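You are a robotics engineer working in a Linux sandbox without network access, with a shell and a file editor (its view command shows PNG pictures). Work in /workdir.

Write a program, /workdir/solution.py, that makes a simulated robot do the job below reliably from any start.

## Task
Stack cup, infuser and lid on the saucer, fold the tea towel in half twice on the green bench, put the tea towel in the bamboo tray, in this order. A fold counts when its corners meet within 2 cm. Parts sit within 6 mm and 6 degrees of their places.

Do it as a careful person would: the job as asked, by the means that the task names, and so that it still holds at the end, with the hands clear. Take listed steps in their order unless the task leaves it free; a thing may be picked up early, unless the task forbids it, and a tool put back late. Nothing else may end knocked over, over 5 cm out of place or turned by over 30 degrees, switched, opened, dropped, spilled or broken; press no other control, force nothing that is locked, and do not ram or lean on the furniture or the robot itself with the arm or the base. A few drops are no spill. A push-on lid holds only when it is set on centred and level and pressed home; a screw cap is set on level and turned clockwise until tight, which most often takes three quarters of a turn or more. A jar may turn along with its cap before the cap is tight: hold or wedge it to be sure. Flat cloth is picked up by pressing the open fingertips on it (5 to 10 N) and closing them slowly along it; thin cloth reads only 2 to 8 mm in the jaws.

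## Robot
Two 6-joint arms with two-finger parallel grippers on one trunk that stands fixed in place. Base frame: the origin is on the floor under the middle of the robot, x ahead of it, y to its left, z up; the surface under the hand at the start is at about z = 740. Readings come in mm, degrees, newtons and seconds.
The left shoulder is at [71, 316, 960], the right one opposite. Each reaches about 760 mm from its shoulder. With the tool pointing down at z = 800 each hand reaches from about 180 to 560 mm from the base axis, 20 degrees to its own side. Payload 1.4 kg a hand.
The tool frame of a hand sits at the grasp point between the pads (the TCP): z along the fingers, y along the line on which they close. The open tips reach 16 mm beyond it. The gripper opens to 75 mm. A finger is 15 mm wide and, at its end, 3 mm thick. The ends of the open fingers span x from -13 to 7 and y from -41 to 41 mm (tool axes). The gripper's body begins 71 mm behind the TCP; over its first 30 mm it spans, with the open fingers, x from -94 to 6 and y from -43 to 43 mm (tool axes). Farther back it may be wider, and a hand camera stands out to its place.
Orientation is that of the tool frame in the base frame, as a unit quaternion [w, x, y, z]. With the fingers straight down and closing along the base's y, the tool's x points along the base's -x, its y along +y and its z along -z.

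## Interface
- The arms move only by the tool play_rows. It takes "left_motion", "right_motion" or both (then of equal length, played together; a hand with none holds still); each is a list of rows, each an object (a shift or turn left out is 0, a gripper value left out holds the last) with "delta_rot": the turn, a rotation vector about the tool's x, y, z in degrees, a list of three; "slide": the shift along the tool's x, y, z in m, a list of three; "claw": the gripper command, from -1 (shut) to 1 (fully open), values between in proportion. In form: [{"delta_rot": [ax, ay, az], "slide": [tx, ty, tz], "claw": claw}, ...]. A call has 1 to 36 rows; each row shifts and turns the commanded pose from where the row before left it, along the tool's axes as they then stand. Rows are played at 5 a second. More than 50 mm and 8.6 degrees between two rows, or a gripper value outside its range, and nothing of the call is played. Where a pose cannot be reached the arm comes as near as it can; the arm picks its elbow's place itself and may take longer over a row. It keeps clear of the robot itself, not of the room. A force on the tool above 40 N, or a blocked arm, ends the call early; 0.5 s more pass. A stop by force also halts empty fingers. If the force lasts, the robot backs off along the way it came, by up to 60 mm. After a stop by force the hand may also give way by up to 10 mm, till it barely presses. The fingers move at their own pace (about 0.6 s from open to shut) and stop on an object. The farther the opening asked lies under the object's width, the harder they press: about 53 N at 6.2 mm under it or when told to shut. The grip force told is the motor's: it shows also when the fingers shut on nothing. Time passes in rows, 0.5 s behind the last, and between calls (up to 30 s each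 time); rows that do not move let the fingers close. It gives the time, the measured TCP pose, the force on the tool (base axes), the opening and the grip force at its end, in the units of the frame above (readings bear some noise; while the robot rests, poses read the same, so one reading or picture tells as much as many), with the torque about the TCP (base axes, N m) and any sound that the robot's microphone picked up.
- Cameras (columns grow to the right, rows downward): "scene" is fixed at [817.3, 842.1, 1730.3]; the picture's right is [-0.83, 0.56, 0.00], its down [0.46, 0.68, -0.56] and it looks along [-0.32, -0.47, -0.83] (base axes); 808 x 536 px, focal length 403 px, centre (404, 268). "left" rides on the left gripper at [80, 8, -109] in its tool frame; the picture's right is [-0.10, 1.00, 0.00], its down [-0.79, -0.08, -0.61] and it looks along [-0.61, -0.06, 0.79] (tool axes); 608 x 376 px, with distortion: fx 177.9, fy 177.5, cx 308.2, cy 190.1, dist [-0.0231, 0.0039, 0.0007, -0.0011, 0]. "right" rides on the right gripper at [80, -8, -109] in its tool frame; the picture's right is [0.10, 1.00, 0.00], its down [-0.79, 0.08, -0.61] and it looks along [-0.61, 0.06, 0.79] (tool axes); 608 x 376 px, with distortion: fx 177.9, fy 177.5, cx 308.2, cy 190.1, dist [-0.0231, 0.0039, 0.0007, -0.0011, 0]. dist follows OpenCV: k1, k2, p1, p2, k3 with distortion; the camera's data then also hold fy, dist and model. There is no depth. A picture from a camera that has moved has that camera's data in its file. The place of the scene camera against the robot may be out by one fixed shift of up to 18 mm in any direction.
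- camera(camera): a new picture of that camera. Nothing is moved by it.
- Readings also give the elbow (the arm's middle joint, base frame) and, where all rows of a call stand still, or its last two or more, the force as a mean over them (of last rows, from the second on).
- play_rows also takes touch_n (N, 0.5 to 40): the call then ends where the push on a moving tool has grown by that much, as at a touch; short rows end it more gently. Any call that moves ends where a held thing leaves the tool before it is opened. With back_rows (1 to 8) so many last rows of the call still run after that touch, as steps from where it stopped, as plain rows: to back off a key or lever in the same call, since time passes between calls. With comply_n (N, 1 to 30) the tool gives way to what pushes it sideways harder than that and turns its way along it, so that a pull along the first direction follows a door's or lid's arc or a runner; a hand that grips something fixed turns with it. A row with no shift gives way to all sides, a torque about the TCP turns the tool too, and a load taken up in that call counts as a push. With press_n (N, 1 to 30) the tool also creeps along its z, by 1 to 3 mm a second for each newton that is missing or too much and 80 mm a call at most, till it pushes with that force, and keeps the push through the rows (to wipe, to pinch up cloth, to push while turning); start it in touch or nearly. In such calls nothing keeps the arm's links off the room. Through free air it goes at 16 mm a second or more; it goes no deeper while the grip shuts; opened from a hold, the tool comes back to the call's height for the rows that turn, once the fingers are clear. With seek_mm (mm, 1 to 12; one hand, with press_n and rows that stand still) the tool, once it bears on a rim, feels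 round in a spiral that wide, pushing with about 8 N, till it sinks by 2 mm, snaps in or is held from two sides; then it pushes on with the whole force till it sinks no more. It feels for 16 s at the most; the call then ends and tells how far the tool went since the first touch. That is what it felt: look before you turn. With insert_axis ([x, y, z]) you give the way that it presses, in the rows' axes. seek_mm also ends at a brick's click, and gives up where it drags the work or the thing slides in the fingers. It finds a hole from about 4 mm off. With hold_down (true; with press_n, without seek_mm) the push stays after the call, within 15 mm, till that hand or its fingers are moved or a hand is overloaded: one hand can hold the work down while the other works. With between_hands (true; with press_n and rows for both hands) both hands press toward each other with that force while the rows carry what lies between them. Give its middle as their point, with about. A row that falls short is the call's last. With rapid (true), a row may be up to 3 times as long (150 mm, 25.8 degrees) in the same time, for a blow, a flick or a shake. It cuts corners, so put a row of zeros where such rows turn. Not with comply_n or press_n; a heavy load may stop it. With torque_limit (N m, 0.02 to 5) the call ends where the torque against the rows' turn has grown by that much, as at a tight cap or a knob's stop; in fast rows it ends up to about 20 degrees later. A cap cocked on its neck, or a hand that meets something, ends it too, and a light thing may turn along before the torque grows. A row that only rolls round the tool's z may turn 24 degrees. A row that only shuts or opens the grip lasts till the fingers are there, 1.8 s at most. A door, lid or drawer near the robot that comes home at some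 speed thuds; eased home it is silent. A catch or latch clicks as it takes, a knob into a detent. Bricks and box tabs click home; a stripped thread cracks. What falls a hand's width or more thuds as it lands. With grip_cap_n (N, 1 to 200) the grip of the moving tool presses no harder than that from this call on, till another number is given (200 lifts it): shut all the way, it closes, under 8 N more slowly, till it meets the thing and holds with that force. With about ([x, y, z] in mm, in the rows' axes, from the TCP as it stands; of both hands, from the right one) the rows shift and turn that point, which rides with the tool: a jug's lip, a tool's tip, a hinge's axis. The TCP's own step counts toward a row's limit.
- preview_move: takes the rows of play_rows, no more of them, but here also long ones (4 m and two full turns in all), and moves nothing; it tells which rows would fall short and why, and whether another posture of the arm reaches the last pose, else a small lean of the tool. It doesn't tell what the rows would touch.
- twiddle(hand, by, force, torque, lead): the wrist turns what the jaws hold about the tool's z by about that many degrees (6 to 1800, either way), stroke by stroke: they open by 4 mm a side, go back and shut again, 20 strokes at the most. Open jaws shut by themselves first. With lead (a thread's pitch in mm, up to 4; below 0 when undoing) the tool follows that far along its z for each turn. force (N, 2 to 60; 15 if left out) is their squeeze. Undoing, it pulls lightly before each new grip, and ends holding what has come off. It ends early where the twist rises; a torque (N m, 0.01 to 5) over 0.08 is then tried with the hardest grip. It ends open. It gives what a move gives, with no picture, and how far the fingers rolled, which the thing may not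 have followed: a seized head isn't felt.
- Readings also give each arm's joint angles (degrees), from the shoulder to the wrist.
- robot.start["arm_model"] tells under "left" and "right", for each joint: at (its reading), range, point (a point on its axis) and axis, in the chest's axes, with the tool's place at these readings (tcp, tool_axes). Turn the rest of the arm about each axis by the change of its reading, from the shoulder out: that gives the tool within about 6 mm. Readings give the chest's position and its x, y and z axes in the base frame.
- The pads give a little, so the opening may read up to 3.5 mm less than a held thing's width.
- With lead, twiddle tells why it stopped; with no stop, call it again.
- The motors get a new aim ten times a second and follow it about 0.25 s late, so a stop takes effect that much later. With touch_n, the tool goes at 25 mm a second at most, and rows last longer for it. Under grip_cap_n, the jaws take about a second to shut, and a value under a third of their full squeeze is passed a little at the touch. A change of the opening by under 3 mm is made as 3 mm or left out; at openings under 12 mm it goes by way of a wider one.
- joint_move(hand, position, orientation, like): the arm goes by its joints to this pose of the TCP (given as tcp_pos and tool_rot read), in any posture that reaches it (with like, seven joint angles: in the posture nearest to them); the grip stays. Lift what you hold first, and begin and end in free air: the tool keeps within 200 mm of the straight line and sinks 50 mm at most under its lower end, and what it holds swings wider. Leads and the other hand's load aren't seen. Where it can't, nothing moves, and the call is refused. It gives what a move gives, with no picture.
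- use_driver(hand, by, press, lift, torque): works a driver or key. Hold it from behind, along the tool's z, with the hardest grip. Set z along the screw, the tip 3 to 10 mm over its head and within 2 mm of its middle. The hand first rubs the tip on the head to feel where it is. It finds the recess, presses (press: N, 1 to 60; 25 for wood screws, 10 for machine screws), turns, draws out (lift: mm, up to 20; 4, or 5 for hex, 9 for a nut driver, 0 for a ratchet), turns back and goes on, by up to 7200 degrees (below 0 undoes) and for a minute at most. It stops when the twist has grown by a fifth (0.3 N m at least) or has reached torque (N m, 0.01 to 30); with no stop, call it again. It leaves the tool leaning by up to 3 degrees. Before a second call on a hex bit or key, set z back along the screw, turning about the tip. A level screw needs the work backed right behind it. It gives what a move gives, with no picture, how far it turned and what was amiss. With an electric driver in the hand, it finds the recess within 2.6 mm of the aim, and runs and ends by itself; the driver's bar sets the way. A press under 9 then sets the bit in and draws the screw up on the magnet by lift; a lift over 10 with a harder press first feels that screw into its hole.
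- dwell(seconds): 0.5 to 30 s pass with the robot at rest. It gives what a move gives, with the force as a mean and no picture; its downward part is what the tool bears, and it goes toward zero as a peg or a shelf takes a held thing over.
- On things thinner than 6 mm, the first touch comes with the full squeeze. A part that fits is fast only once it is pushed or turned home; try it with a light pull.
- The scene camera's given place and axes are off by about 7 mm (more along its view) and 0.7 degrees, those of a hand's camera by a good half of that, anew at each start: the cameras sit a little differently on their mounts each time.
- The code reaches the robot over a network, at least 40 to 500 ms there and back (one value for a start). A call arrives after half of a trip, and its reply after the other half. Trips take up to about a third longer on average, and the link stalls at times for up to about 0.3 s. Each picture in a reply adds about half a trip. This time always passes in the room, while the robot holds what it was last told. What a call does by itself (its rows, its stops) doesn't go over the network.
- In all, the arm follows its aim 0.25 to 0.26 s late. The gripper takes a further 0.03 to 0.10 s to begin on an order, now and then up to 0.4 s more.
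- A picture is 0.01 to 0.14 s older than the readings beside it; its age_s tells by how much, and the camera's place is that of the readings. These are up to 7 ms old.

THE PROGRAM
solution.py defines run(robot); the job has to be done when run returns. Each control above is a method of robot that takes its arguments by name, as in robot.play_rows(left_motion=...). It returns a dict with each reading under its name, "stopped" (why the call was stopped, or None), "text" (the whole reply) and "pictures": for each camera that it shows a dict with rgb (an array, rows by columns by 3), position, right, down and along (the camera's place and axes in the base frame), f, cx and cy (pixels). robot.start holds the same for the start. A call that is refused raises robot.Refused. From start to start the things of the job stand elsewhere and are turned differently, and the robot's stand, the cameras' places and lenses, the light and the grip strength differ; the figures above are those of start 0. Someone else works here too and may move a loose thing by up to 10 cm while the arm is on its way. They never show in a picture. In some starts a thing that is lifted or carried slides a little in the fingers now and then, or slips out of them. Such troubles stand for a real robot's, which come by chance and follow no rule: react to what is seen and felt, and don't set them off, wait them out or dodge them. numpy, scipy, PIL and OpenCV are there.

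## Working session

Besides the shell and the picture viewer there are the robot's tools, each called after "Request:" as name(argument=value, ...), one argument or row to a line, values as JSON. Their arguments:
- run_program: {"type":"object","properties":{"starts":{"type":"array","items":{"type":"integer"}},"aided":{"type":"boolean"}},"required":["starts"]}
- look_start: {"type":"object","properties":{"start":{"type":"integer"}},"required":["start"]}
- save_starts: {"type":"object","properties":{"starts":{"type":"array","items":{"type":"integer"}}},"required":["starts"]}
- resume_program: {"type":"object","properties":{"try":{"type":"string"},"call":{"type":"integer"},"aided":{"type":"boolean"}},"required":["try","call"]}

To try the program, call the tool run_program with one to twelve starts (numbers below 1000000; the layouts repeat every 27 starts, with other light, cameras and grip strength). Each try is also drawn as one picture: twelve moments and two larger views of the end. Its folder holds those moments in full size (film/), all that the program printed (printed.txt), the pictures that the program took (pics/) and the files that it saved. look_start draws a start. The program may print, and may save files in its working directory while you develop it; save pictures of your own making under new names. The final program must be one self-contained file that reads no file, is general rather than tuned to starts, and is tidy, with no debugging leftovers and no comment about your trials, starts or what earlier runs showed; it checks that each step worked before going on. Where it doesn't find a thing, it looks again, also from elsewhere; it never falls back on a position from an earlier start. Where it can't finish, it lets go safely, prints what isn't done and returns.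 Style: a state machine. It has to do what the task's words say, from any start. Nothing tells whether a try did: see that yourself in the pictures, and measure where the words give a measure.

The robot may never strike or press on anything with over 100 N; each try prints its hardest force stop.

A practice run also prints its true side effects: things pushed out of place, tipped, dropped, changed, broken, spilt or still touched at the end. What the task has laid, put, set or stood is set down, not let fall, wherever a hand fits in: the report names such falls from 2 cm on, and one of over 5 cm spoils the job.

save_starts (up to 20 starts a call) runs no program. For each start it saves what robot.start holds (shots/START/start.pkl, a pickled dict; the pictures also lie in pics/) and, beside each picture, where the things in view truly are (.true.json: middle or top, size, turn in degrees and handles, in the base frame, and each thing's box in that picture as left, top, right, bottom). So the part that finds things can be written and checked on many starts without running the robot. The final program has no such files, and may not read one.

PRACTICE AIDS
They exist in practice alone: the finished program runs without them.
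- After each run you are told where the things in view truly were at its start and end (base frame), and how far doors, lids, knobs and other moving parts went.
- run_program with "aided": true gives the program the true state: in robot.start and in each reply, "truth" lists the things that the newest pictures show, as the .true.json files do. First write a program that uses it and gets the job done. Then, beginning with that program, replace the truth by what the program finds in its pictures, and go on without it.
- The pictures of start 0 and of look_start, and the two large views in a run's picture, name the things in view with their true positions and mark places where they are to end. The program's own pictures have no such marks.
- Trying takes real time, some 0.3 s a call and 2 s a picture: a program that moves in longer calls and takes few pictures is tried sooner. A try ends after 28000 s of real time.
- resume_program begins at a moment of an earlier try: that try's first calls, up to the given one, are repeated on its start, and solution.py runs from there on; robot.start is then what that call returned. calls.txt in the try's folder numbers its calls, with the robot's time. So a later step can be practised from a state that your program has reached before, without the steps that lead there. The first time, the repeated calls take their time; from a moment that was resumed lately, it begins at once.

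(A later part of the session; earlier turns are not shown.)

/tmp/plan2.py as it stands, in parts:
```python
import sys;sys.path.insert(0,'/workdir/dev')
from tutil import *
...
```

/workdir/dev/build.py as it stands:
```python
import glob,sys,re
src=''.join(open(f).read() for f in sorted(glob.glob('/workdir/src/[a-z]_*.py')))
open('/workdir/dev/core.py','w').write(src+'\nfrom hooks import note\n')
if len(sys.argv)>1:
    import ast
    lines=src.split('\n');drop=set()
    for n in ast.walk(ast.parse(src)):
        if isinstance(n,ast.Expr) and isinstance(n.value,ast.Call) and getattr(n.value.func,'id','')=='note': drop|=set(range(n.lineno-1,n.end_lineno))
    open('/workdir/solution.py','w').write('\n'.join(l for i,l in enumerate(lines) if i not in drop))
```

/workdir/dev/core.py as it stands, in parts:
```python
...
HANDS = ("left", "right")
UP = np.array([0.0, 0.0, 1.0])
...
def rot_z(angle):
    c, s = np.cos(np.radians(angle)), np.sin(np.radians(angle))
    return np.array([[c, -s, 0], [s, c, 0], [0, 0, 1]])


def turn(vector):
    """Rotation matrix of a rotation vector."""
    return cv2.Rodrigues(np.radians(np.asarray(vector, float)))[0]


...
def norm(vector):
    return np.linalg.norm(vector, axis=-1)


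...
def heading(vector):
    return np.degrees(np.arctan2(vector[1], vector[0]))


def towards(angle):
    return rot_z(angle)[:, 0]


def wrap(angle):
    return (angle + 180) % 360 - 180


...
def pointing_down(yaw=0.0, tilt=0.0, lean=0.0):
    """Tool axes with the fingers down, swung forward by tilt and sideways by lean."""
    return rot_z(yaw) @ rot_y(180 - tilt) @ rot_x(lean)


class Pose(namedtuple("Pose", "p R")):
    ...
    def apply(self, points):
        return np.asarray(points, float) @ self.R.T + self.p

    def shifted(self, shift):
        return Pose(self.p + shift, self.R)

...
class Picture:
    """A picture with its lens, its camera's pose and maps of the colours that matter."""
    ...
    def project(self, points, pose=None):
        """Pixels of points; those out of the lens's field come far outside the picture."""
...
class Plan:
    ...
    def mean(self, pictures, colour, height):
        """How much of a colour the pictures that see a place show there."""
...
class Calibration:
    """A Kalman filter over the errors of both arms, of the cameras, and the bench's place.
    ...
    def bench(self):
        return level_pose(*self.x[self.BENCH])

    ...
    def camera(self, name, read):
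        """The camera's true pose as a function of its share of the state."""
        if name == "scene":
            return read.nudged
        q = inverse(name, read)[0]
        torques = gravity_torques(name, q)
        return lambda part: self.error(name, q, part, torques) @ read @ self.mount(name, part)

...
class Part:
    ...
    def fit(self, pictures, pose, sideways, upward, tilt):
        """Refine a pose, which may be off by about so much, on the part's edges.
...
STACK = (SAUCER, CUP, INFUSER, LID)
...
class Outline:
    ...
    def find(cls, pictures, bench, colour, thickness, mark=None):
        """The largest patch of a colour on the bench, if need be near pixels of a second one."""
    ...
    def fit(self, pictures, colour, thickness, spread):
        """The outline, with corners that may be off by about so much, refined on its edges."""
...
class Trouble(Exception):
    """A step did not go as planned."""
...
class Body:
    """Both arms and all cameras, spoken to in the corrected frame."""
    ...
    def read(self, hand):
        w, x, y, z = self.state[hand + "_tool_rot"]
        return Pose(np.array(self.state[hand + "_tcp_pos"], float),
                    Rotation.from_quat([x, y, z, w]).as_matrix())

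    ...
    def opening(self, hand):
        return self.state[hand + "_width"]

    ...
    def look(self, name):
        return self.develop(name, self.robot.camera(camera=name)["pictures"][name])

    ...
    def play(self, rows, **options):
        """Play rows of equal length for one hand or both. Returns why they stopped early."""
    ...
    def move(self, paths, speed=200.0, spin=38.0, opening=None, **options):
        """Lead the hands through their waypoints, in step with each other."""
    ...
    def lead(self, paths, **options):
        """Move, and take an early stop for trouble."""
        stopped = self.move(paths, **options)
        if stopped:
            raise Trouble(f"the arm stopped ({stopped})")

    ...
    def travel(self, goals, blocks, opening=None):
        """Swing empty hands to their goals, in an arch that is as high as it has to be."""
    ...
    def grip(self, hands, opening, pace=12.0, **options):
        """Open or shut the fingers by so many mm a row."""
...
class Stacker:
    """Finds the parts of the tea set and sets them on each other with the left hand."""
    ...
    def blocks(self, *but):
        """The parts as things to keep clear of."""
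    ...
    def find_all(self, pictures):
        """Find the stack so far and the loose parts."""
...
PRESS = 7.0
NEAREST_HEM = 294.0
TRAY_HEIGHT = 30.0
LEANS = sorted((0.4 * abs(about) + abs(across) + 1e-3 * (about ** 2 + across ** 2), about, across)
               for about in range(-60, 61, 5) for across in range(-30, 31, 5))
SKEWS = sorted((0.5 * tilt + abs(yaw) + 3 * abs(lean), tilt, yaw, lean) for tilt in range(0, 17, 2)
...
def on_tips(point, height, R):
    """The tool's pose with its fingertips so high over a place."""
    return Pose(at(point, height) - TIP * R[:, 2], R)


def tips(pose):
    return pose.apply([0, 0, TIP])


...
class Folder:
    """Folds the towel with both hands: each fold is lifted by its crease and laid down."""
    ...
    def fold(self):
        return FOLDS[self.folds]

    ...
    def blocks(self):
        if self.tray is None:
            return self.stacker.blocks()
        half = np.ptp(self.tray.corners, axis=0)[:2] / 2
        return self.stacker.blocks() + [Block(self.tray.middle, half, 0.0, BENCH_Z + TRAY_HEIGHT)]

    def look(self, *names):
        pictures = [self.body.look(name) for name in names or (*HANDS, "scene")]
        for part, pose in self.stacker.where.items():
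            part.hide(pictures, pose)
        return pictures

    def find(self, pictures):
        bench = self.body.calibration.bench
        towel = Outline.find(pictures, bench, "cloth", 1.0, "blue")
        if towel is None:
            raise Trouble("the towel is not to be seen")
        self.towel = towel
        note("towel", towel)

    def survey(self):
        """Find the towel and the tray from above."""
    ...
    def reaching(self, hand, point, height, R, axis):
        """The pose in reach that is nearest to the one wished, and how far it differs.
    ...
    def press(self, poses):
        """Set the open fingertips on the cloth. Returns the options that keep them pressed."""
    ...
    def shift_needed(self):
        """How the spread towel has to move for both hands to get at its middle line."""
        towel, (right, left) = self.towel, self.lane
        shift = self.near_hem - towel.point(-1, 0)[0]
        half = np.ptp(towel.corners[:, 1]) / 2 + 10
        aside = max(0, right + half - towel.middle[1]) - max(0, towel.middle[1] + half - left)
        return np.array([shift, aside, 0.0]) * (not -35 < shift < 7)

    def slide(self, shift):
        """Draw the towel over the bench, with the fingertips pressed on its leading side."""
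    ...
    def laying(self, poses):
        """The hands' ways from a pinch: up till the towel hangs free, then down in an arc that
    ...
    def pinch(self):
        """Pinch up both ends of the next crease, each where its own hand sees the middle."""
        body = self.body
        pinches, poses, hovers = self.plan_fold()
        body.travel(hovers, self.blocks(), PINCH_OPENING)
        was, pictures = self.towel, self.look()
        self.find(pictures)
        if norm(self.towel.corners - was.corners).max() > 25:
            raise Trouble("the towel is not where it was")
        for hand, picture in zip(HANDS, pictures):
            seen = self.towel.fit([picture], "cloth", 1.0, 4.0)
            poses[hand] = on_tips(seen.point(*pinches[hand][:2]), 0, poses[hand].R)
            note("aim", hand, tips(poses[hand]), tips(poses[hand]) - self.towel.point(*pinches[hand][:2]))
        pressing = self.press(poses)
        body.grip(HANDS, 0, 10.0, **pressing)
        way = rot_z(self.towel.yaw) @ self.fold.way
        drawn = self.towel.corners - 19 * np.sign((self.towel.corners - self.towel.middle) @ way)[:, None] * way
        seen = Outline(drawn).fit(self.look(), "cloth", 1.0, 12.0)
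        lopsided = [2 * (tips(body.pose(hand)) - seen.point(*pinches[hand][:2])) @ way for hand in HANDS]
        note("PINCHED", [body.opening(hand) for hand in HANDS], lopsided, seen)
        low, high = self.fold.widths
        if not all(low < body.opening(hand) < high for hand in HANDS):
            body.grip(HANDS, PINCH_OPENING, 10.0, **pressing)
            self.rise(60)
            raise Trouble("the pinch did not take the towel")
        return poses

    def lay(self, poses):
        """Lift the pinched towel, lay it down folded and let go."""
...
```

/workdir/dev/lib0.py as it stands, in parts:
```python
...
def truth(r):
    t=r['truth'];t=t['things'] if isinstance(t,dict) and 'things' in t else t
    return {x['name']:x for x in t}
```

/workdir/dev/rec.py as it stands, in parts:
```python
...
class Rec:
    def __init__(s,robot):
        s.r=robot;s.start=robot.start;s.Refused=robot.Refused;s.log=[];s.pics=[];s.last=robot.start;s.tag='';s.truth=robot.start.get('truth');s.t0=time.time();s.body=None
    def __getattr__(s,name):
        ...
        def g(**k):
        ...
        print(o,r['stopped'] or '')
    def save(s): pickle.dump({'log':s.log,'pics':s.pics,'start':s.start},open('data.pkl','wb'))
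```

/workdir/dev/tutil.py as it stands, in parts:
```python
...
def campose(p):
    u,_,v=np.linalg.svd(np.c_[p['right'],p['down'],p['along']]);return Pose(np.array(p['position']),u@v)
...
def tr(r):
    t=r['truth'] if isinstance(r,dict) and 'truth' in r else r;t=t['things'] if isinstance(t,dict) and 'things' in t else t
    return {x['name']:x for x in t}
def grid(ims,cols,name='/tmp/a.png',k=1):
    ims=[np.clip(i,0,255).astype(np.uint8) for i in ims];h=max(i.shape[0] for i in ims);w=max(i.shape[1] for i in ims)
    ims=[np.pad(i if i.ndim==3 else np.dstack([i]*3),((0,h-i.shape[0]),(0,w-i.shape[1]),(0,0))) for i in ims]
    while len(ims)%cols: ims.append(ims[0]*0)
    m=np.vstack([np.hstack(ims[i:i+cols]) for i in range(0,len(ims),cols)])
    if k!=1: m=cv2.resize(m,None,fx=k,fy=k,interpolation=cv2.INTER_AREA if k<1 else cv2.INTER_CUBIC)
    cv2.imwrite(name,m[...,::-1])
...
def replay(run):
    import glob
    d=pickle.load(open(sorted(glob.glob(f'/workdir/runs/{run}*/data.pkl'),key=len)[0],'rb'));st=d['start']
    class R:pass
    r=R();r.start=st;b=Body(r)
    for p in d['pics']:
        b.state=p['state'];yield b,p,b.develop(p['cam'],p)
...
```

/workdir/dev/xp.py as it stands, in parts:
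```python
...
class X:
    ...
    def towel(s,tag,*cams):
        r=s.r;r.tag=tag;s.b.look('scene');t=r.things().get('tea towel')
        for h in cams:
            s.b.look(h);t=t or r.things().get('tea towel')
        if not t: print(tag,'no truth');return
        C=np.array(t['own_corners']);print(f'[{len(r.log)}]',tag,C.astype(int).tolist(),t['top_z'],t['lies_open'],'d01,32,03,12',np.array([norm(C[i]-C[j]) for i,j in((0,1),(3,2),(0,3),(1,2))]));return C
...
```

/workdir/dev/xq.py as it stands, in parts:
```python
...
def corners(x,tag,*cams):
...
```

```bash
cd /workdir; cat >> src/g_towel.py <<'EOF'

    def bite_pose(self, inner, out, R, opening):
        """The tool's pose with one fingertip on top of the towel and the other beside it."""
        lean = turn(min(20, heading([opening + 3, BITE_HEIGHT])) * np.cross(UP, out))
        return on_tips(inner, BITE_HEIGHT, lean @ R).shifted(opening / 2 * lean @ out)

    def bite(self):
        """Take the corner where the free corners meet, so that no layer can slide.

        One fingertip pins the layers, and the other sweeps the corner up against it."""
        body, hand = self.body, "right"
        out = -towards(self.towel.yaw + DIAGONAL)
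        R = pointing_down(heading(out) - 90)
        inner = self.towel.corners[3] - BITE * out
        R = self.reaching(hand, inner + BITE / 2 * out, 30, R, out)[1].R
        aside = self.reaching("left", [400, self.towel.middle[1] + 330], 200,
                              pointing_down(-60, 15), towards(0))[1]
        body.travel({"left": aside, hand: self.bite_pose(inner, out, R, BITE + 16).shifted(75 * UP)},
                    self.blocks(), BITE + 16)
        was, pictures = self.towel, self.look()
        self.find(pictures)
        if norm(self.towel.corners - was.corners).max() > 25:
            raise Trouble("the towel is not where it was")
        inner = self.towel.fit(pictures[1:2], "cloth", 5.0, 4.0).corners[3] - BITE * out
        note("bite at", inner + BITE * out, self.towel.corners[3])
        self.press({hand: self.bite_pose(inner, out, R, BITE + 16).shifted(2 * UP)})
        for _ in range(5):
            widths = np.linspace(body.opening(hand), 0, 1 + max(2, int(body.opening(hand) / 4)))
            poses = [self.bite_pose(inner, out, R, max(width, 6)) for width in widths]
            rows = list(map(row, poses, poses[1:], widths[1:])) + [{}] * 2
            if not body.play({hand: rows}, press_n=PRESS,
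                             insert_axis=(-UP @ body.pose(hand).R).tolist()):
                break
        note("!BITTEN", body.opening(hand))
        return inner, out, R

    def put_in_tray(self, inner, out, R):
        """Lift the towel by its corner, and lay it out along the tray's diagonal."""
        body, hand = self.body, "right"
        swing = wrap(self.tray.yaw - self.towel.yaw - 90)
        way = rot_z(swing) @ out
        end = self.tray.middle + (norm(self.size) / 4 - 2 - BITE) * way

        def pose(point, height, turned):
            spin = rot_z(turned * swing)
            return self.reaching(hand, point, height, spin @ R, spin @ np.cross(UP, out))[1]

        lifted, over = inner - 130 * out, end - 255 * way
        body.lead({hand: [pose(inner, 60, 0), pose(inner - 50 * out, 160, 0), pose(lifted, 285, 0)]},
                  speed=120)
        note("!HANG", body.opening(hand))
        body.lead({hand: [pose((lifted + over) / 2, 285, 0.5), pose(over, 285, 1)]}, speed=120)
        note("!OVER", body.opening(hand))
        body.lead({hand: [pose(end - run * way, height, 1) for run, height in (
            (245, 245), (190, 220), (100, 160), (35, 85), (8, 35), (0, 18))]}, speed=100)
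        note("!LAID", body.opening(hand))
        body.grip([hand], 40, 8.0)
        last = body.pose(hand)
        body.move({hand: [last.shifted(-50 * last.R[:, 2]), last.shifted(150 * UP - 80 * way)]},
                  speed=120)
        note("!END")
EOF
python3 - <<'EOF'
p='/workdir/src/g_towel.py';s=open(p).read()
s=s.replace("TRAY_HEIGHT = 30.0\n","TRAY_HEIGHT = 30.0\nBITE, BITE_HEIGHT, DIAGONAL = 48.0, 7.0, -55.0\n")
s=s.replace("        swing = wrap(self.tray.yaw","        about = wrap(self.tray.yaw").replace("rot_z(swing)","rot_z(about)").replace("turned * swing","turned * about")
open(p,'w').write(s)
EOF
cat > dev/hooks.py <<'EOF'
"""Development only: notes and truth."""
import numpy as np
CTX={}
def truth_corners(r):
    t=g=None
    for p in r.pics[::-1][:3]:
        T=p.get('truth')
        if not T: continue
        T={a['name']:a for a in (T['things'] if isinstance(T,dict) else T)}
        t=t or T.get('tea towel');g=g or T.get('green bench')
    if g: CTX['top']=np.array(g['top'],float)
    if t and 'top' in CTX: return r.body.calibration.bench.apply(np.array(t['own_corners'])-CTX['top']),t
    return None,None
def I(a): return str(np.round(np.asarray(a,float)).astype(int).tolist()).replace(' ','')
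def fmt(a):
    if isinstance(a,(float,np.floating)): return f'{a:.2f}'
    if hasattr(a,'corners'): return f'{I(a.middle[:2])} yaw {a.yaw:.1f} d{I(a.depths)} w{I(a.widths)}'
    if isinstance(a,(np.ndarray,list,tuple)):
        try: return str(np.round(np.asarray(a,float),1).tolist()).replace(' ','')
        except Exception: return str(a)
    return str(a)
def state(r,o=None):
    C,t=truth_corners(r)
    if C is None: return ''
    n=np.linalg.norm;gap=max(n(a-b) for a in C for b in C)
    if gap<120: s=f'GAP {gap:.1f} {I((C-C.mean(0)))} at {I(C.mean(0))}'
    elif n(C[0]-C[3])<120: s=f'HALF {I(C[0]-C[3])} {I(C[1]-C[2])} at {I(C[[3,2],:2])}'
    elif o is not None: s=f'err {I((o.corners-C)[:,:2])}'
    else: s=I(C)
    return f" || {s} top {t['top_z']}"
def note(*a):
    r=CTX.get('rec');tag=str(a[0])
    if r is not None: r.tag=tag.lstrip('!')
    if CTX.get('quiet'): return
    if r is None: return print(*map(fmt,a))
    line=' '.join([f"[{len(r.log)} {r.last['t']:.0f}]",*map(fmt,a)])
    if tag[0]=='!' and CTX.get('peek'):
        for c in CTX['peek']: r.camera(camera=c)
        line+=state(r)
    elif tag in('towel','PINCHED'): line+=state(r,a[-1])
    open('notes.txt','a').write(line+'\n')
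    if tag.isupper(): print(line)
EOF
python3 dev/build.py
cat > dev/cloth_only.py <<'EOF'
import sys;sys.path.insert(0,'/workdir/dev')
from core import *
from rec import Rec
import hooks,traceback
def run(robot):
    r=Rec(robot);hooks.CTX.update(rec=r,peek=['scene']);b=r.body=Body(r);s=Stacker(b);f=Folder(b,s)
    def again(step,n=3):
        for k in range(n):
            try: return step()
            except Trouble as t:
                note('TROUBLE',t)
                if k==n-1: raise
                f.survey()
    try:
        pics=[]
        for x,z,tl,yw in((300,980,0,0),(400,950,28,15)):
            b.travel({'left':Pose(np.array([x,300.,z]),pointing_down(yw,tl)),'right':Pose(np.array([x,-300.,z]),pointing_down(-yw,tl))},s.blocks(),75)
            pics+=[b.look('left'),b.look('scene')];b.look('right')
        s.find_all(pics);f.survey()
        for k in range(3):
            sh=f.shift_needed()
            if not sh.any(): break
            f.slide(sh);f.survey()
        for k in (0,1):
            f.lay(again(f.pinch));f.survey();note('!FOLDED',f.towel)
        f.put_in_tray(*again(f.bite));f.look()
    except Exception: traceback.print_exc(file=sys.stdout)
    r.save()
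EOF
cp dev/cloth_only.py solution.py
```

```text
(no output)
```

Request:
run_program(
  starts=[17,5],
  aided=true,
)

```text
start 17: the program ran to its end; ended at 204 s after 163 calls; force stops 0; side effects: none; picture: runs/044_start17/film.png
truly, at the start (base frame, mm): saucer middle [460.0, 343.0, 748.0], turned -80.0 degrees; infuser cup middle [242.0, 377.0, 776.0], turned 62.0 degrees; steel infuser middle [599.0, 383.0, 769.0], turned 141.0 degrees; cup lid middle [731.0, 358.0, 755.0], turned 56.0 degrees; tea towel middle [378.0, -3.0, 741.0], its own corners [[230.0, -234.0, 741.0], [540.0, -228.0, 741.0], [529.0, 230.0, 741.0], [215.0, 221.0, 743.0]], 99% lying open; green bench top [545.0, 0.0, 740.0], turned -90.0 degrees; linen tray top [395.0, -370.0, 745.0], turned -90.0 degrees; bamboo tray middle [395.0, -370.0, 755.0], turned -90.0 degrees
truly, at the end (base frame, mm): saucer middle [460.0, 343.0, 748.0], turned -80.0 degrees; infuser cup middle [242.0, 377.0, 776.0], turned 62.0 degrees; steel infuser middle [599.0, 383.0, 769.0], turned 141.0 degrees; cup lid middle [731.0, 358.0, 755.0], turned 56.0 degrees; tea towel middle [393.0, -381.0, 751.0], its own corners [[483.0, -297.0, 757.0], [493.0, -311.0, 746.0], [500.0, -317.0, 747.0], [495.0, -314.0, 762.0]], 25% lying open; green bench top [545.0, 0.0, 740.0], turned -90.0 degrees; linen tray top [395.0, -370.0, 745.0], turned -90.0 degrees; bamboo tray middle [395.0, -370.0, 755.0], turned -90.0 degrees
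[60 63] PINCHED [2.4,1.8] [-0.2,0.1] [458,0] yaw 2.1 d[316,319] w[419,416] || err [[-1,-1],[0,2],[2,-1],[0,1]] top 759.0
[69 79] !FOLDED [437,-37] yaw 3.4 d[316,329] w[227,230] || HALF [-8,-16,-3] [-12,5,-2] at [[275,69],[593,83]] top 757.0
[86 99] PINCHED [1.8,3.9] [15.0,3.2] [436,-37] yaw 4.1 d[292,310] w[211,239] || HALF [-22,-19,-3] [2,0,-2] at [[294,66],[574,84]] top 758.0
[88 104] TROUBLE the pinch did not take the towel
[107 126] PINCHED [2.1,4.2] [1.5,-6.6] [434,-39] yaw 6.5 d[279,322] w[209,238] || HALF [-31,-23,-3] [-3,1,-1] at [[294,55],[571,84]] top 763.0
[109 131] TROUBLE the pinch did not take the towel
[130 154] PINCHED [3.3,3.9] [-5.1,-9.7] [437,-40] yaw 7.6 d[277,291] w[202,234] || HALF [-31,-21,-4] [-3,0,-1] at [[311,61],[559,89]] top 763.0
[139 169] !FOLDED [376,-41] yaw 1.1 d[160,161] w[228,235] || GAP 25.6 [[-7,-14,0],[-5,4,-2],[0,7,-2],[12,2,6]] at [299,66,744] top 761.0
[150 184] !BITTEN 3.90 || GAP 26.0 [[-9,-4,6],[-1,-4,-11],[5,1,-8],[4,7,12]] at [321,42,754] top 769.0
[152 188] !HANG 3.60 || GAP 26.3 [[-8,-7,3],[-1,1,-12],[5,5,-6],[3,1,14]] at [401,-77,1026] top 1040.0
[154 193] !OVER 3.60 || GAP 25.0 [[-6,7,6],[1,2,-11],[5,-5,-7],[0,-5,13]] at [262,-472,1033] top 1046.0
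[156 198] !LAID 3.60 || GAP 25.8 [[-5,7,8],[-1,3,-11],[4,-4,-9],[2,-6,13]] at [473,-329,772] top 785.0
[159 203] !END || GAP 28.1 [[-10,13,4],[0,-1,-7],[7,-7,-6],[2,-4,9]] at [495,-310,753] top 772.0

start 5: the program ran to its end; ended at 169 s after 105 calls; force stops 0; side effects: none; picture: runs/044_start5/film.png
truly, at the start (base frame, mm): saucer middle [473.0, 415.0, 748.0], turned -103.0 degrees; infuser cup middle [319.0, 376.0, 776.0], turned 65.0 degrees; steel infuser middle [652.0, 495.0, 769.0], turned -136.0 degrees; cup lid middle [688.0, 261.0, 755.0], turned -98.0 degrees; tea towel middle [427.0, 63.0, 741.0], its own corners [[295.0, -177.0, 741.0], [604.0, -150.0, 741.0], [561.0, 306.0, 741.0], [249.0, 275.0, 743.0]], 99% lying open; green bench top [595.0, 50.0, 740.0], turned -90.0 degrees; linen tray top [445.0, -320.0, 745.0], turned -90.0 degrees; bamboo tray middle [445.0, -320.0, 755.0], turned -90.0 degrees
truly, at the end (base frame, mm): saucer middle [473.0, 415.0, 748.0], turned -103.0 degrees; infuser cup middle [319.0, 376.0, 776.0], turned 65.0 degrees; steel infuser middle [652.0, 495.0, 769.0], turned -136.0 degrees; cup lid middle [688.0, 261.0, 755.0], turned -98.0 degrees; tea towel middle [398.0, -344.0, 767.0], its own corners [[522.0, -257.0, 749.0], [325.0, -385.0, 754.0], [316.0, -386.0, 785.0], [529.0, -259.0, 758.0]], 18% lying open; green bench top [595.0, 50.0, 740.0], turned -90.0 degrees; linen tray top [445.0, -320.0, 745.0], turned -90.0 degrees; bamboo tray middle [445.0, -320.0, 755.0], turned -90.0 degrees
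[45 63] PINCHED [1.9,2.2] [5.8,2.8] [455,63] yaw 4.4 d[317,320] w[418,421] || err [[-1,-3],[2,1],[4,2],[0,-2]] top 758.0
[54 82] !FOLDED [454,-36] yaw -2.2 d[315,322] w[228,218] || HALF [3,-9,-4] [2,-14,0] at [[300,82],[617,64]] top 758.0
[71 107] PINCHED [3.3,3.7] [0.8,4.8] [455,-34] yaw -2.4 d[290,289] w[207,223] || HALF [0,-9,-4] [6,-18,1] at [[323,81],[597,72]] top 761.0
[80 124] !FOLDED [373,-38] yaw 4.7 d[161,169] w[215,247] || GAP 36.3 [[-13,-3,-1],[7,-10,-1],[21,9,-1],[-15,5,2]] at [298,58,742] top 770.0
[92 144] !BITTEN 3.00 || GAP 32.3 [[-6,-10,0],[1,-3,-3],[8,19,-2],[-4,-5,6]] at [312,39,743] top 770.0
[94 149] !HANG 3.00 || HALF [-2,-1,-7] [-37,-25,-31] at [[397,-79],[377,62]] top 1037.0
[96 154] !OVER 2.60 || HALF [-1,4,-6] [38,22,-31] at [[312,-423],[276,-409]] top 1032.0
[98 159] !LAID 3.00 || HALF [-3,4,-6] [9,1,-31] at [[518,-271],[319,-387]] top 811.0
[101 166] !END || HALF [-7,2,-9] [9,1,-31] at [[532,-261],[318,-387]] top 810.0
```

```bash
cd /workdir; cut -c1-210 runs/044_start17/notes.txt | grep -v "skew\|laying" | head -42; echo; cut -c1-210 runs/044_start5/notes.txt | grep -v "skew\|laying"| head -40
```

```text
[15 11] towel [380,-3] yaw 1.4 d[310,309] w[459,459] || err [[-1,-3],[-1,-1],[-1,0],[4,2]] top 752.0
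[15 11] tray [396,-371] yaw -0.1 d[300,299] w[223,223]
[15 11] slide [68.8,0.0,0.0] 18
[23 22] pressed [-0.7,0.5,3.7] [0.2,0.0,2.2]
[24 24] slid [66.3,0.7,3.6] [68.1,0.0,1.8]
[30 28] towel [443,-3] yaw 1.6 d[317,318] w[455,451] || err [[-3,-3],[0,3],[1,-3],[-1,-1]] top 743.0
[30 28] tray [397,-371] yaw -0.0 d[299,298] w[223,223]
[30 28] slide [9.2,0.0,0.0] 21
[38 39] pressed [1.2,-0.5,3.2] [0.9,0.3,1.6]
[39 40] slid [10.8,-0.7,3.4] [10.4,1.6,1.9]
[45 44] towel [453,-2] yaw 1.6 d[318,318] w[456,445] || err [[-3,-2],[-1,4],[1,-3],[-2,0]] top 743.0
[45 44] tray [397,-371] yaw 0.0 d[299,299] w[223,223]
[45 44] plan -0.77 [0.0,0.0] 1.88 2.51 6.27
[45 44] plan 0.77 [0.0,0.0] 0.77 2.51 -7.91
[51 48] towel [454,-2] yaw 1.6 d[316,317] w[455,452] || err [[-2,0],[-1,0],[0,0],[-2,1]] top 743.0
[51 48] aim left [331.6,-4.7,740.0] [0.3,0.2,0.0]
[51 48] aim right [576.4,1.2,740.0] [0.1,0.1,0.0]
[56 55] pressed [1.1,-0.8,3.8] [5.3,1.7,2.7]
[60 63] PINCHED [2.4,1.8] [-0.2,0.1] [458,0] yaw 2.1 d[316,319] w[419,416] || err [[-1,-1],[0,2],[2,-1],[0,1]] top 759.0
[61 68] top [2.4,1.8]
[62 72] down [319.9,-138.5,754.6] [572.4,-128.3,749.3]
[69 79] towel [437,-37] yaw 3.4 d[316,329] w[227,230] || HALF [-8,-16,-3] [-12,5,-2] at [[275,69],[593,83]] top 757.0
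[69 79] tray [397,-372] yaw 0.1 d[299,299] w[223,223]
[69 79] !FOLDED [437,-37] yaw 3.4 d[316,329] w[227,230] || HALF [-8,-16,-3] [-12,5,-2] at [[275,69],[593,83]] top 757.0
[70 79] plan 0 [0.0,0.0] 0.00 42.24 51.72
[76 84] towel [438,-36] yaw 3.1 d[321,330] w[219,233] || HALF [-8,-16,-3] [-12,5,-2] at [[276,69],[593,83]] top 757.0
[76 84] aim left [432.6,41.8,740.0] [-0.3,-0.3,0.0]
[76 84] aim right [444.8,-122.0,740.0] [1.0,2.0,0.0]
[82 92] pressed [-0.4,0.2,4.2] [-0.5,-0.2,4.5]
[86 99] PINCHED [1.8,3.9] [15.0,3.2] [436,-37] yaw 4.1 d[292,310] w[211,239] || HALF [-22,-19,-3] [2,0,-2] at [[294,66],[574,84]] top 758.0
[88 104] TROUBLE the pinch did not take the towel
[93 107] towel [430,-39] yaw 5.6 d[313,319] w[225,227] || HALF [-21,-19,-3] [-2,1,-1] at [[280,65],[572,91]] top 759.0
[93 107] tray [397,-372] yaw -0.0 d[299,299] w[224,225]
[93 107] plan 0 [0.0,0.0] 0.00 42.24 50.20
[99 112] towel [430,-37] yaw 5.4 d[318,321] w[213,227] || HALF [-21,-19,-3] [-2,1,-1] at [[280,65],[572,91]] top 759.0
[99 112] aim left [420.5,38.1,740.0] [0.2,-0.4,0.0]
[99 112] aim right [441.7,-120.5,740.0] [0.8,1.3,-0.0]
[103 118] pressed [0.3,-1.2,5.0] [-0.2,1.5,4.7]
[107 126] PINCHED [2.1,4.2] [1.5,-6.6] [434,-39] yaw 6.5 d[279,322] w[209,238] || HALF [-31,-23,-3] [-3,1,-1] at [[294,55],[571,84]] top 763.0
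[109 131] TROUBLE the pinch did not take the towel
[114 134] towel [431,-40] yaw 5.9 d[304,324] w[221,229] || HALF [-32,-22,-3] [-4,1,-1] at [[290,62],[576,88]] top 761.0
[114 134] tray [397,-372] yaw -0.1 d[299,299] w[224,224]

[15 15] towel [431,62] yaw 5.5 d[310,309] w[458,460] || err [[0,-3],[-1,1],[-1,2],[3,1]] top 752.0
[15 15] tray [448,-322] yaw -0.0 d[298,298] w[223,222]
[15 15] slide [17.1,0.0,0.0] 27
[22 28] pressed [2.6,0.2,3.7] [5.0,1.1,1.7]
[23 29] slid [21.9,-1.1,3.5] [22.8,2.5,1.7]
[29 34] towel [449,63] yaw 5.3 d[317,318] w[454,451] || err [[-3,-1],[-1,2],[-1,1],[-2,0]] top 743.0
[29 34] tray [448,-322] yaw -0.0 d[298,298] w[223,222]
[29 34] plan -0.77 [0.0,5.0] 1.19 2.67 -14.88
[29 34] plan 0.77 [0.0,0.0] 0.65 2.67 -8.03
[35 40] towel [449,62] yaw 5.2 d[317,315] w[456,452] || err [[-3,-3],[-1,0],[-2,0],[-1,0]] top 743.0
[35 40] aim left [570.9,72.3,740.0] [0.2,-0.9,0.0]
[35 40] aim right [327.6,50.8,740.0] [0.3,-0.1,0.0]
[41 51] pressed [4.5,-0.0,4.8] [0.3,-0.9,2.8]
[45 63] PINCHED [1.9,2.2] [5.8,2.8] [455,63] yaw 4.4 d[317,320] w[418,421] || err [[-1,-3],[2,1],[4,2],[0,-2]] top 758.0
[46 69] top [1.9,2.2]
[47 73] down [573.3,-136.8,754.5] [322.7,-132.9,753.4]
[54 82] towel [454,-36] yaw -2.2 d[315,322] w[228,218] || HALF [3,-9,-4] [2,-14,0] at [[300,82],[617,64]] top 758.0
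[54 82] tray [447,-322] yaw 0.1 d[298,298] w[222,223]
[54 82] !FOLDED [454,-36] yaw -2.2 d[315,322] w[228,218] || HALF [3,-9,-4] [2,-14,0] at [[300,82],[617,64]] top 758.0
[55 82] plan 0 [0.0,0.0] 0.00 42.20 45.65
[61 88] towel [454,-36] yaw -3.0 d[319,327] w[214,216] || HALF [3,-9,-4] [2,-14,0] at [[300,82],[617,64]] top 758.0
[61 88] aim left [456.7,37.7,740.0] [-0.6,-0.1,0.0]
[61 88] aim right [450.1,-118.9,740.0] [0.1,0.1,0.0]
[67 99] pressed [0.3,-0.1,4.8] [1.6,-0.0,4.1]
[71 107] PINCHED [3.3,3.7] [0.8,4.8] [455,-34] yaw -2.4 d[290,289] w[207,223] || HALF [0,-9,-4] [6,-18,1] at [[323,81],[597,72]] top 761.0
[72 114] top [3.3,3.7]
[73 117] down [437.7,36.6,752.5] [441.4,-120.1,749.9]
[80 124] towel [373,-38] yaw 4.7 d[161,169] w[215,247] || GAP 36.3 [[-13,-3,-1],[7,-10,-1],[21,9,-1],[-15,5,2]] at [298,58,742] top 770.0
[80 124] tray [448,-322] yaw -0.1 d[299,298] w[224,224]
[80 124] !FOLDED [373,-38] yaw 4.7 d[161,169] w[215,247] || GAP 36.3 [[-13,-3,-1],[7,-10,-1],[21,9,-1],[-15,5,2]] at [298,58,742] top 770.0
[86 130] towel [372,-41] yaw 3.6 d[161,166] w[215,226] || GAP 36.3 [[-13,-3,-1],[7,-10,-1],[21,9,-1],[-15,5,2]] at [298,58,742] top 770.0
[86 130] bite at [283.1,60.6,740.0] [282.4,61.7,740.0]
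[91 140] pressed [-0.5,0.3,-2.8]
[92 144] !BITTEN 3.00 || GAP 32.3 [[-6,-10,0],[1,-3,-3],[8,19,-2],[-4,-5,6]] at [312,39,743] top 770.0
[94 149] !HANG 3.00 || HALF [-2,-1,-7] [-37,-25,-31] at [[397,-79],[377,62]] top 1037.0
[96 154] !OVER 2.60 || HALF [-1,4,-6] [38,22,-31] at [[312,-423],[276,-409]] top 1032.0
[98 159] !LAID 3.00 || HALF [-3,4,-6] [9,1,-31] at [[518,-271],[319,-387]] top 811.0
[101 166] !END || HALF [-7,2,-9] [9,1,-31] at [[532,-261],[318,-387]] top 810.0
```

```bash
cd /workdir; cat > /tmp/vs.py <<'EOF'
# vs RUNS calls cols : towel crops by call number (rectified top view for scene; flipped for hands)
import sys,glob;sys.path.insert(0,'/workdir/dev')
from tutil import *
ims=[]
for run,calls in zip(sys.argv[1].split(','),sys.argv[2].split('/')):
    d=pickle.load(open(sorted(glob.glob(f'/workdir/runs/{run}*/data.pkl'),key=len)[0],'rb'))
    for c in calls.split(','):
        cam=c[0] if c[0] in 'slr' else None;n=int(c.lstrip('slr'))
        p=min([p for p in d['pics'] if cam is None or p['cam'][0]==cam],key=lambda p:abs(p['call']-n));im=np.clip(np.array(p['rgb'])*1.2,0,255).astype(np.uint8)
        if p['cam']=='scene':
            t=tr(p['truth']).get('tea towel') if p['truth'] else None;c=Picture(p,campose(p)).project(np.array([t['centre']]))[0].astype(int) if t else np.array([400,268])
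            im=np.pad(im,((100,100),(100,100),(0,0)))[c[1]+35:c[1]+165,c[0]+10:c[0]+190];im=cv2.resize(im,(400,290),interpolation=cv2.INTER_CUBIC)
        else: im=np.ascontiguousarray(im[::-1,::-1][86:376,104:504])
        cv2.putText(im,f"{run} {p['cam'][0]}{p['call']} {p['tag']}",(5,14),0,.5,(255,255,0),1);ims.append(im)
grid(ims,int(sys.argv[3]))
EOF
python3 /tmp/vs.py 044_start17,044_start5 l67,r68,s69,l137,r138,s139/l52,r53,s54,l78,r79,s80 3
```

```text
(no output)
```

View /tmp/a.png

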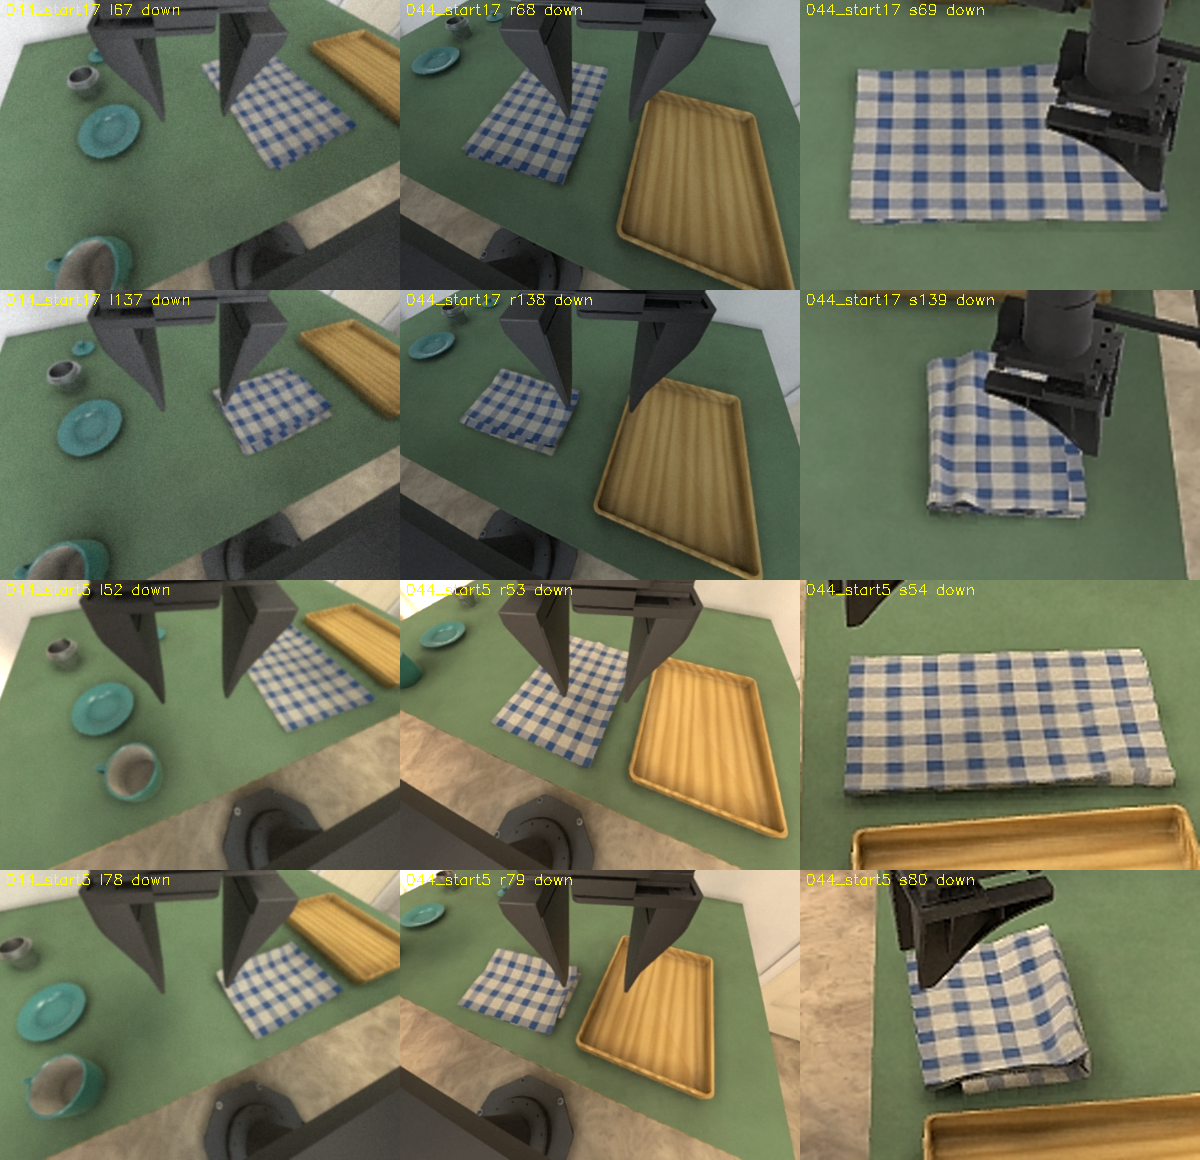

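```bash
cd /workdir
python3 - <<'EOF'
p='/workdir/dev/hooks.py';s=open(p).read()
s=s.replace("    if CTX.get('quiet'): return\n","""    if r is not None and 'objects' in CTX:
        import copy;b,*rest=CTX['objects']
        r.states[len(r.log)]=copy.deepcopy((b.calibration.x,b.calibration.P,b.chroma,[pack(o) for o in rest]),{id(p):p for p in CTX.get('keep',())})
    if CTX.get('quiet'): return
""")
s=s.replace("def note(*a):","""def pack(o):
    f=lambda k:('part',k.name) if hasattr(k,'seat') else k
    return {k:({f(a):b for a,b in v.items()} if isinstance(v,dict) else v) for k,v in vars(o).items() if k not in('body','stacker','folder','robot')}
def note(*a):""")
open(p,'w').write(s)
p='/workdir/dev/rec.py';s=open(p).read()
s=s.replace("s.body=None","s.body=None;s.states={}").replace("    def save(s): pickle.dump(","    def save(s): pickle.dump(s.states,open('states.pkl','wb'));pickle.dump(")
open(p,'w').write(s)
p='/workdir/dev/cloth_only.py';s=open(p).read()
s=s.replace("f=Folder(b,s)\n","f=Folder(b,s);hooks.CTX['objects']=[b,s,f]\n")
open(p,'w').write(s)
EOF
cat > /tmp/restate.py <<'EOF'
import sys,os,pickle;sys.path.insert(0,'/workdir/dev')
import cloth_only,rec
d=pickle.load(open(f'/workdir/runs/{sys.argv[1]}/data.pkl','rb'));os.chdir('/tmp')
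class Fake:
    start=d['start'];Refused=Exception;k=0
    def __getattr__(s,n):
        def g(**kw):
            name,_,r,_=d['log'][Fake.k];Fake.k+=1;assert name==n,(Fake.k,name,n);r=dict(r)
            if n=='camera': r['pictures']={kw['camera']:[p for p in d['pics'] if p['call']==Fake.k][0]}
            return r
        return g
rec.Rec.save=lambda s:pickle.dump(s.states,open(f'/workdir/runs/{sys.argv[1]}/states.pkl','wb'))
cloth_only.run(Fake())
EOF
python3 /tmp/restate.py 044_start17 | cut -c1-60 | tail -3; python3 /tmp/restate.py 044_start5 | cut -c1-60 | tail -3; sed -n 55,64p runs/044_start17/calls.txt | cut -c1-150
cat > dev/xr.py <<'EOF'
"""Resume experiments: queue.txt lines = dict(run=..., call=..., do='function', ...)"""
import sys,pickle,glob;sys.path.insert(0,'/workdir/dev')
from core import *
import core,hooks,traceback
from rec import Rec
from hooks import I
def variant():
    import fcntl
    with open('/workdir/dev/queue.txt','r+') as f:
        fcntl.flock(f,fcntl.LOCK_EX);L=f.read().split('\n');f.seek(0);f.truncate();f.write('\n'.join(L[1:]))
    print('VARIANT',L[0]);return eval(L[0])
def restore(robot,run,call):
    S=pickle.load(open(f'/workdir/runs/{run}/states.pkl','rb'));x,P,chroma,objs=S[max(k for k in S if k<=call)]
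    r=Rec(robot);b=r.body=Body.__new__(Body);b.robot=r;b.state=robot.start;b.chroma=chroma;r.log=[None]*call
    b.calibration=Calibration([0,0]);b.calibration.x=x;b.calibration.P=P
    s=Stacker(b);f=Folder(b,s);parts={('part',p.name):p for p in STACK}
    for o,a in zip((s,f),objs): vars(o).update({k:({parts.get(i,i):j for i,j in v.items()} if isinstance(v,dict) else v) for k,v in a.items()})
    hooks.CTX.update(rec=r,peek=['scene'],objects=[b,s,f]);return r,b,s,f
def peek(tag,*cams):
    r=hooks.CTX['rec'];r.tag=tag
    for c in cams+('scene',): r.camera(camera=c)
    C,t=hooks.truth_corners(r);peek.t=t;return C
def launch(robot,table):
    v=variant();r,b,s,f=restore(robot,v.pop('run'),v.pop('call'))
    try: table[v.pop('do')](b,f,**v)
    except Exception: traceback.print_exc(file=sys.stdout)
    r.save()
EOF
```

```text
[154 193] !OVER 3.60 || GAP 25.0 [[-6,7,6],[1,2,-11],[5,-5,-
[156 198] !LAID 3.60 || GAP 25.8 [[-5,7,8],[-1,3,-11],[4,-4,
[159 203] !END || GAP 28.1 [[-10,13,4],[0,-1,-7],[7,-7,-6],[
[96 154] !OVER 2.60 || HALF [-1,4,-6] [38,22,-31] at [[312,-
[98 159] !LAID 3.00 || HALF [-3,4,-6] [9,1,-31] at [[518,-27
[101 166] !END || HALF [-7,2,-9] [9,1,-31] at [[532,-261],[3
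55 53.4 s play_rows
56 55.3 s play_rows
57 63.2 s play_rows
58 63.4 s camera
59 63.8 s camera
60 64.2 s camera
61 67.9 s play_rows
62 72.1 s play_rows
63 74.4 s play_rows
64 75.4 s play_rows
```

```bash
cd /workdir; cat > dev/x1.py <<'EOF'
from xr import *
def mis(b,f,C):
    if C is None: return '?'
    if f.folds==0: return f"near{I(C[0]-C[3])} far{I(C[1]-C[2])} z{I(C[:,2]-740)}"
    return f"outer{I(C[2]-C[3])} inner{I(C[1]-C[0])} gap {max(norm(a-c) for a in C for c in C):.0f} z{I(C[:,2]-740)}"
def nominal(b,f):
    P={}
    for h in HANDS:
        p=b.pose(h);P[h]=on_tips(tips(p),0,p.R)
    return P
def steps(b,f,cams=()):
    paths=f.laying(nominal(b,f))[1]
    for k in range(8):
        b.lead({h:[p[k]] for h,p in paths.items()},speed=120);C=peek(f's{k}',*cams);print(k,len(b.robot.log),[I(tips(b.pose(h))) for h in HANDS],[b.opening(h) for h in HANDS],mis(b,f,C),I(C[:,1-f.folds]))
    b.grip(HANDS,30 if f.folds else 45);print('open',mis(b,f,peek('open',*cams)))
    b.move({h:[b.pose(h).shifted(10*f.fold.way-45*b.pose(h).R[:,2])] for h in HANDS},speed=150);print('off',mis(b,f,peek('off',*cams)),peek.t['top_z'])
def run(robot): launch(robot,globals())
EOF
echo "import sys;sys.path.insert(0,'/workdir/dev')
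from x1 import run" > solution.py
cat > dev/queue.txt <<'EOF'
dict(run='044_start17',call=60,do='steps',cams=('left',))
dict(run='044_start5',call=71,do='steps',cams=('left','right'))
EOF
```

```text
(no output)
```

Request:
resume_program(
  try="044_start17",
  call=60,
  aided=true,
)

```text
start 17: the program ran to its end; ended at 87 s after 30 calls; force stops 0; side effects: tea towel is still touched; picture: runs/045_start17/film.png
truly, at the start (base frame, mm): saucer middle [460.0, 343.0, 748.0], turned -80.0 degrees; infuser cup middle [242.0, 377.0, 776.0], turned 62.0 degrees; steel infuser middle [599.0, 383.0, 769.0], turned 141.0 degrees; cup lid middle [731.0, 358.0, 755.0], turned 56.0 degrees; tea towel middle [378.0, -3.0, 741.0], its own corners [[230.0, -234.0, 741.0], [540.0, -228.0, 741.0], [529.0, 230.0, 741.0], [215.0, 221.0, 743.0]], 99% lying open; green bench top [545.0, 0.0, 740.0], turned -90.0 degrees; linen tray top [395.0, -370.0, 745.0], turned -90.0 degrees; bamboo tray middle [395.0, -370.0, 755.0], turned -90.0 degrees
truly, at the end (base frame, mm): saucer middle [460.0, 343.0, 748.0], turned -80.0 degrees; infuser cup middle [242.0, 377.0, 776.0], turned 62.0 degrees; steel infuser middle [599.0, 383.0, 769.0], turned 141.0 degrees; cup lid middle [731.0, 358.0, 755.0], turned 56.0 degrees; tea towel middle [438.0, -34.0, 742.0], its own corners [[272.0, 56.0, 741.0], [588.0, 83.0, 741.0], [597.0, 82.0, 742.0], [281.0, 76.0, 744.0]], 50% lying open; green bench top [545.0, 0.0, 740.0], turned -90.0 degrees; linen tray top [395.0, -370.0, 745.0], turned -90.0 degrees; bamboo tray middle [395.0, -370.0, 755.0], turned -90.0 degrees
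VARIANT dict(run='044_start17',call=60,do='steps',cams=('left',))
0 63 ['[332,-4,795]', '[582,0,786]'] [2.4, 1.8] near[16,-391,-2] far[16,-401,0] z[1,1,1,3] [-205,-197,204,186]
1 66 ['[334,44,941]', '[583,49,943]'] [2.4, 1.8] near[0,-88,0] far[-3,-69,0] z[1,1,1,1] [-3,24,93,85]
2 69 ['[324,158,992]', '[575,160,990]'] [2.4, 1.8] near[-9,-18,5] far[-13,-7,-13] z[38,30,43,33] [142,160,167,160]
3 72 ['[321,69,950]', '[572,75,948]'] [2.4, 1.8] near[-6,-28,0] far[-11,-1,-1] z[1,1,2,1] [51,107,108,79]
4 75 ['[321,-20,892]', '[574,-21,892]'] [2.4, 1.8] near[-8,-27,-2] far[-9,1,-1] z[1,1,2,3] [55,99,98,82]
5 78 ['[323,-78,821]', '[577,-75,823]'] [2.4, 1.8] near[-8,-25,-2] far[-9,0,-1] z[1,1,2,3] [56,97,97,81]
6 81 ['[322,-119,760]', '[577,-115,758]'] [2.4, 1.8] near[-9,-25,-2] far[-10,1,-1] z[1,1,2,3] [58,95,94,83]
7 84 ['[323,-137,750]', '[577,-132,750]'] [2.4, 1.8] near[-8,-20,-3] far[-9,2,-1] z[1,1,2,4] [52,85,83,72]
open near[-9,-20,-3] far[-10,1,-1] z[1,1,2,4]
off near[-9,-20,-3] far[-9,1,-1] z[1,1,2,4] 756.0
```

Request:
resume_program(
  try="044_start5",
  call=71,
  aided=true,
)

```text
start 5: the program ran to its end; ended at 148 s after 40 calls; force stops 0; side effects: none; picture: runs/046_start5/film.png
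truly, at the start (base frame, mm): saucer middle [473.0, 415.0, 748.0], turned -103.0 degrees; infuser cup middle [319.0, 376.0, 776.0], turned 65.0 degrees; steel infuser middle [652.0, 495.0, 769.0], turned -136.0 degrees; cup lid middle [688.0, 261.0, 755.0], turned -98.0 degrees; tea towel middle [427.0, 63.0, 741.0], its own corners [[295.0, -177.0, 741.0], [604.0, -150.0, 741.0], [561.0, 306.0, 741.0], [249.0, 275.0, 743.0]], 99% lying open; green bench top [595.0, 50.0, 740.0], turned -90.0 degrees; linen tray top [445.0, -320.0, 745.0], turned -90.0 degrees; bamboo tray middle [445.0, -320.0, 755.0], turned -90.0 degrees
truly, at the end (base frame, mm): saucer middle [473.0, 415.0, 748.0], turned -103.0 degrees; infuser cup middle [319.0, 376.0, 776.0], turned 65.0 degrees; steel infuser middle [652.0, 495.0, 769.0], turned -136.0 degrees; cup lid middle [688.0, 261.0, 755.0], turned -98.0 degrees; tea towel middle [374.0, -39.0, 746.0], its own corners [[292.0, 67.0, 741.0], [304.0, 59.0, 741.0], [320.0, 74.0, 741.0], [292.0, 77.0, 745.0]], 26% lying open; green bench top [595.0, 50.0, 740.0], turned -90.0 degrees; linen tray top [445.0, -320.0, 745.0], turned -90.0 degrees; bamboo tray middle [445.0, -320.0, 755.0], turned -90.0 degrees
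VARIANT dict(run='044_start5',call=71,do='steps',cams=('left','right'))
0 75 ['[457,37,792]', '[452,-118,794]'] [3.3, 3.3] outer[246,-7,-4] inner[251,-15,1] gap 253 z[1,2,1,5] [335,586,580,334]
1 79 ['[390,36,867]', '[388,-118,866]'] [3.3, 3.3] outer[103,-1,-1] inner[108,-8,0] gap 110 z[1,1,2,3] [341,449,443,340]
2 83 ['[221,32,919]', '[222,-119,920]'] [3.3, 3.3] outer[45,1,5] inner[40,-5,1] gap 46 z[33,34,40,35] [205,245,246,201]
3 87 ['[310,36,875]', '[313,-120,875]'] [3.3, 3.3] outer[60,1,-1] inner[37,-4,0] gap 60 z[1,1,1,2] [269,306,327,267]
4 91 ['[367,38,838]', '[370,-119,836]'] [3.3, 3.3] outer[45,-1,-2] inner[26,-6,0] gap 45 z[1,1,1,3] [276,302,320,275]
5 95 ['[401,37,790]', '[404,-120,789]'] [3.3, 3.3] outer[45,-1,-3] inner[26,-6,0] gap 45 z[1,1,1,4] [276,302,320,275]
6 99 ['[422,37,759]', '[425,-118,760]'] [3.3, 3.3] outer[40,1,-3] inner[23,-5,0] gap 41 z[1,1,1,4] [280,303,320,280]
7 103 ['[437,37,749]', '[439,-117,752]'] [3.3, 3.3] outer[25,-2,-4] inner[11,-8,0] gap 27 z[1,1,1,5] [297,308,323,298]
open outer[28,-3,-4] inner[12,-8,0] gap 29 z[1,1,1,5]
off outer[28,-3,-4] inner[12,-8,0] gap 29 z[1,1,1,5] 777.0
```

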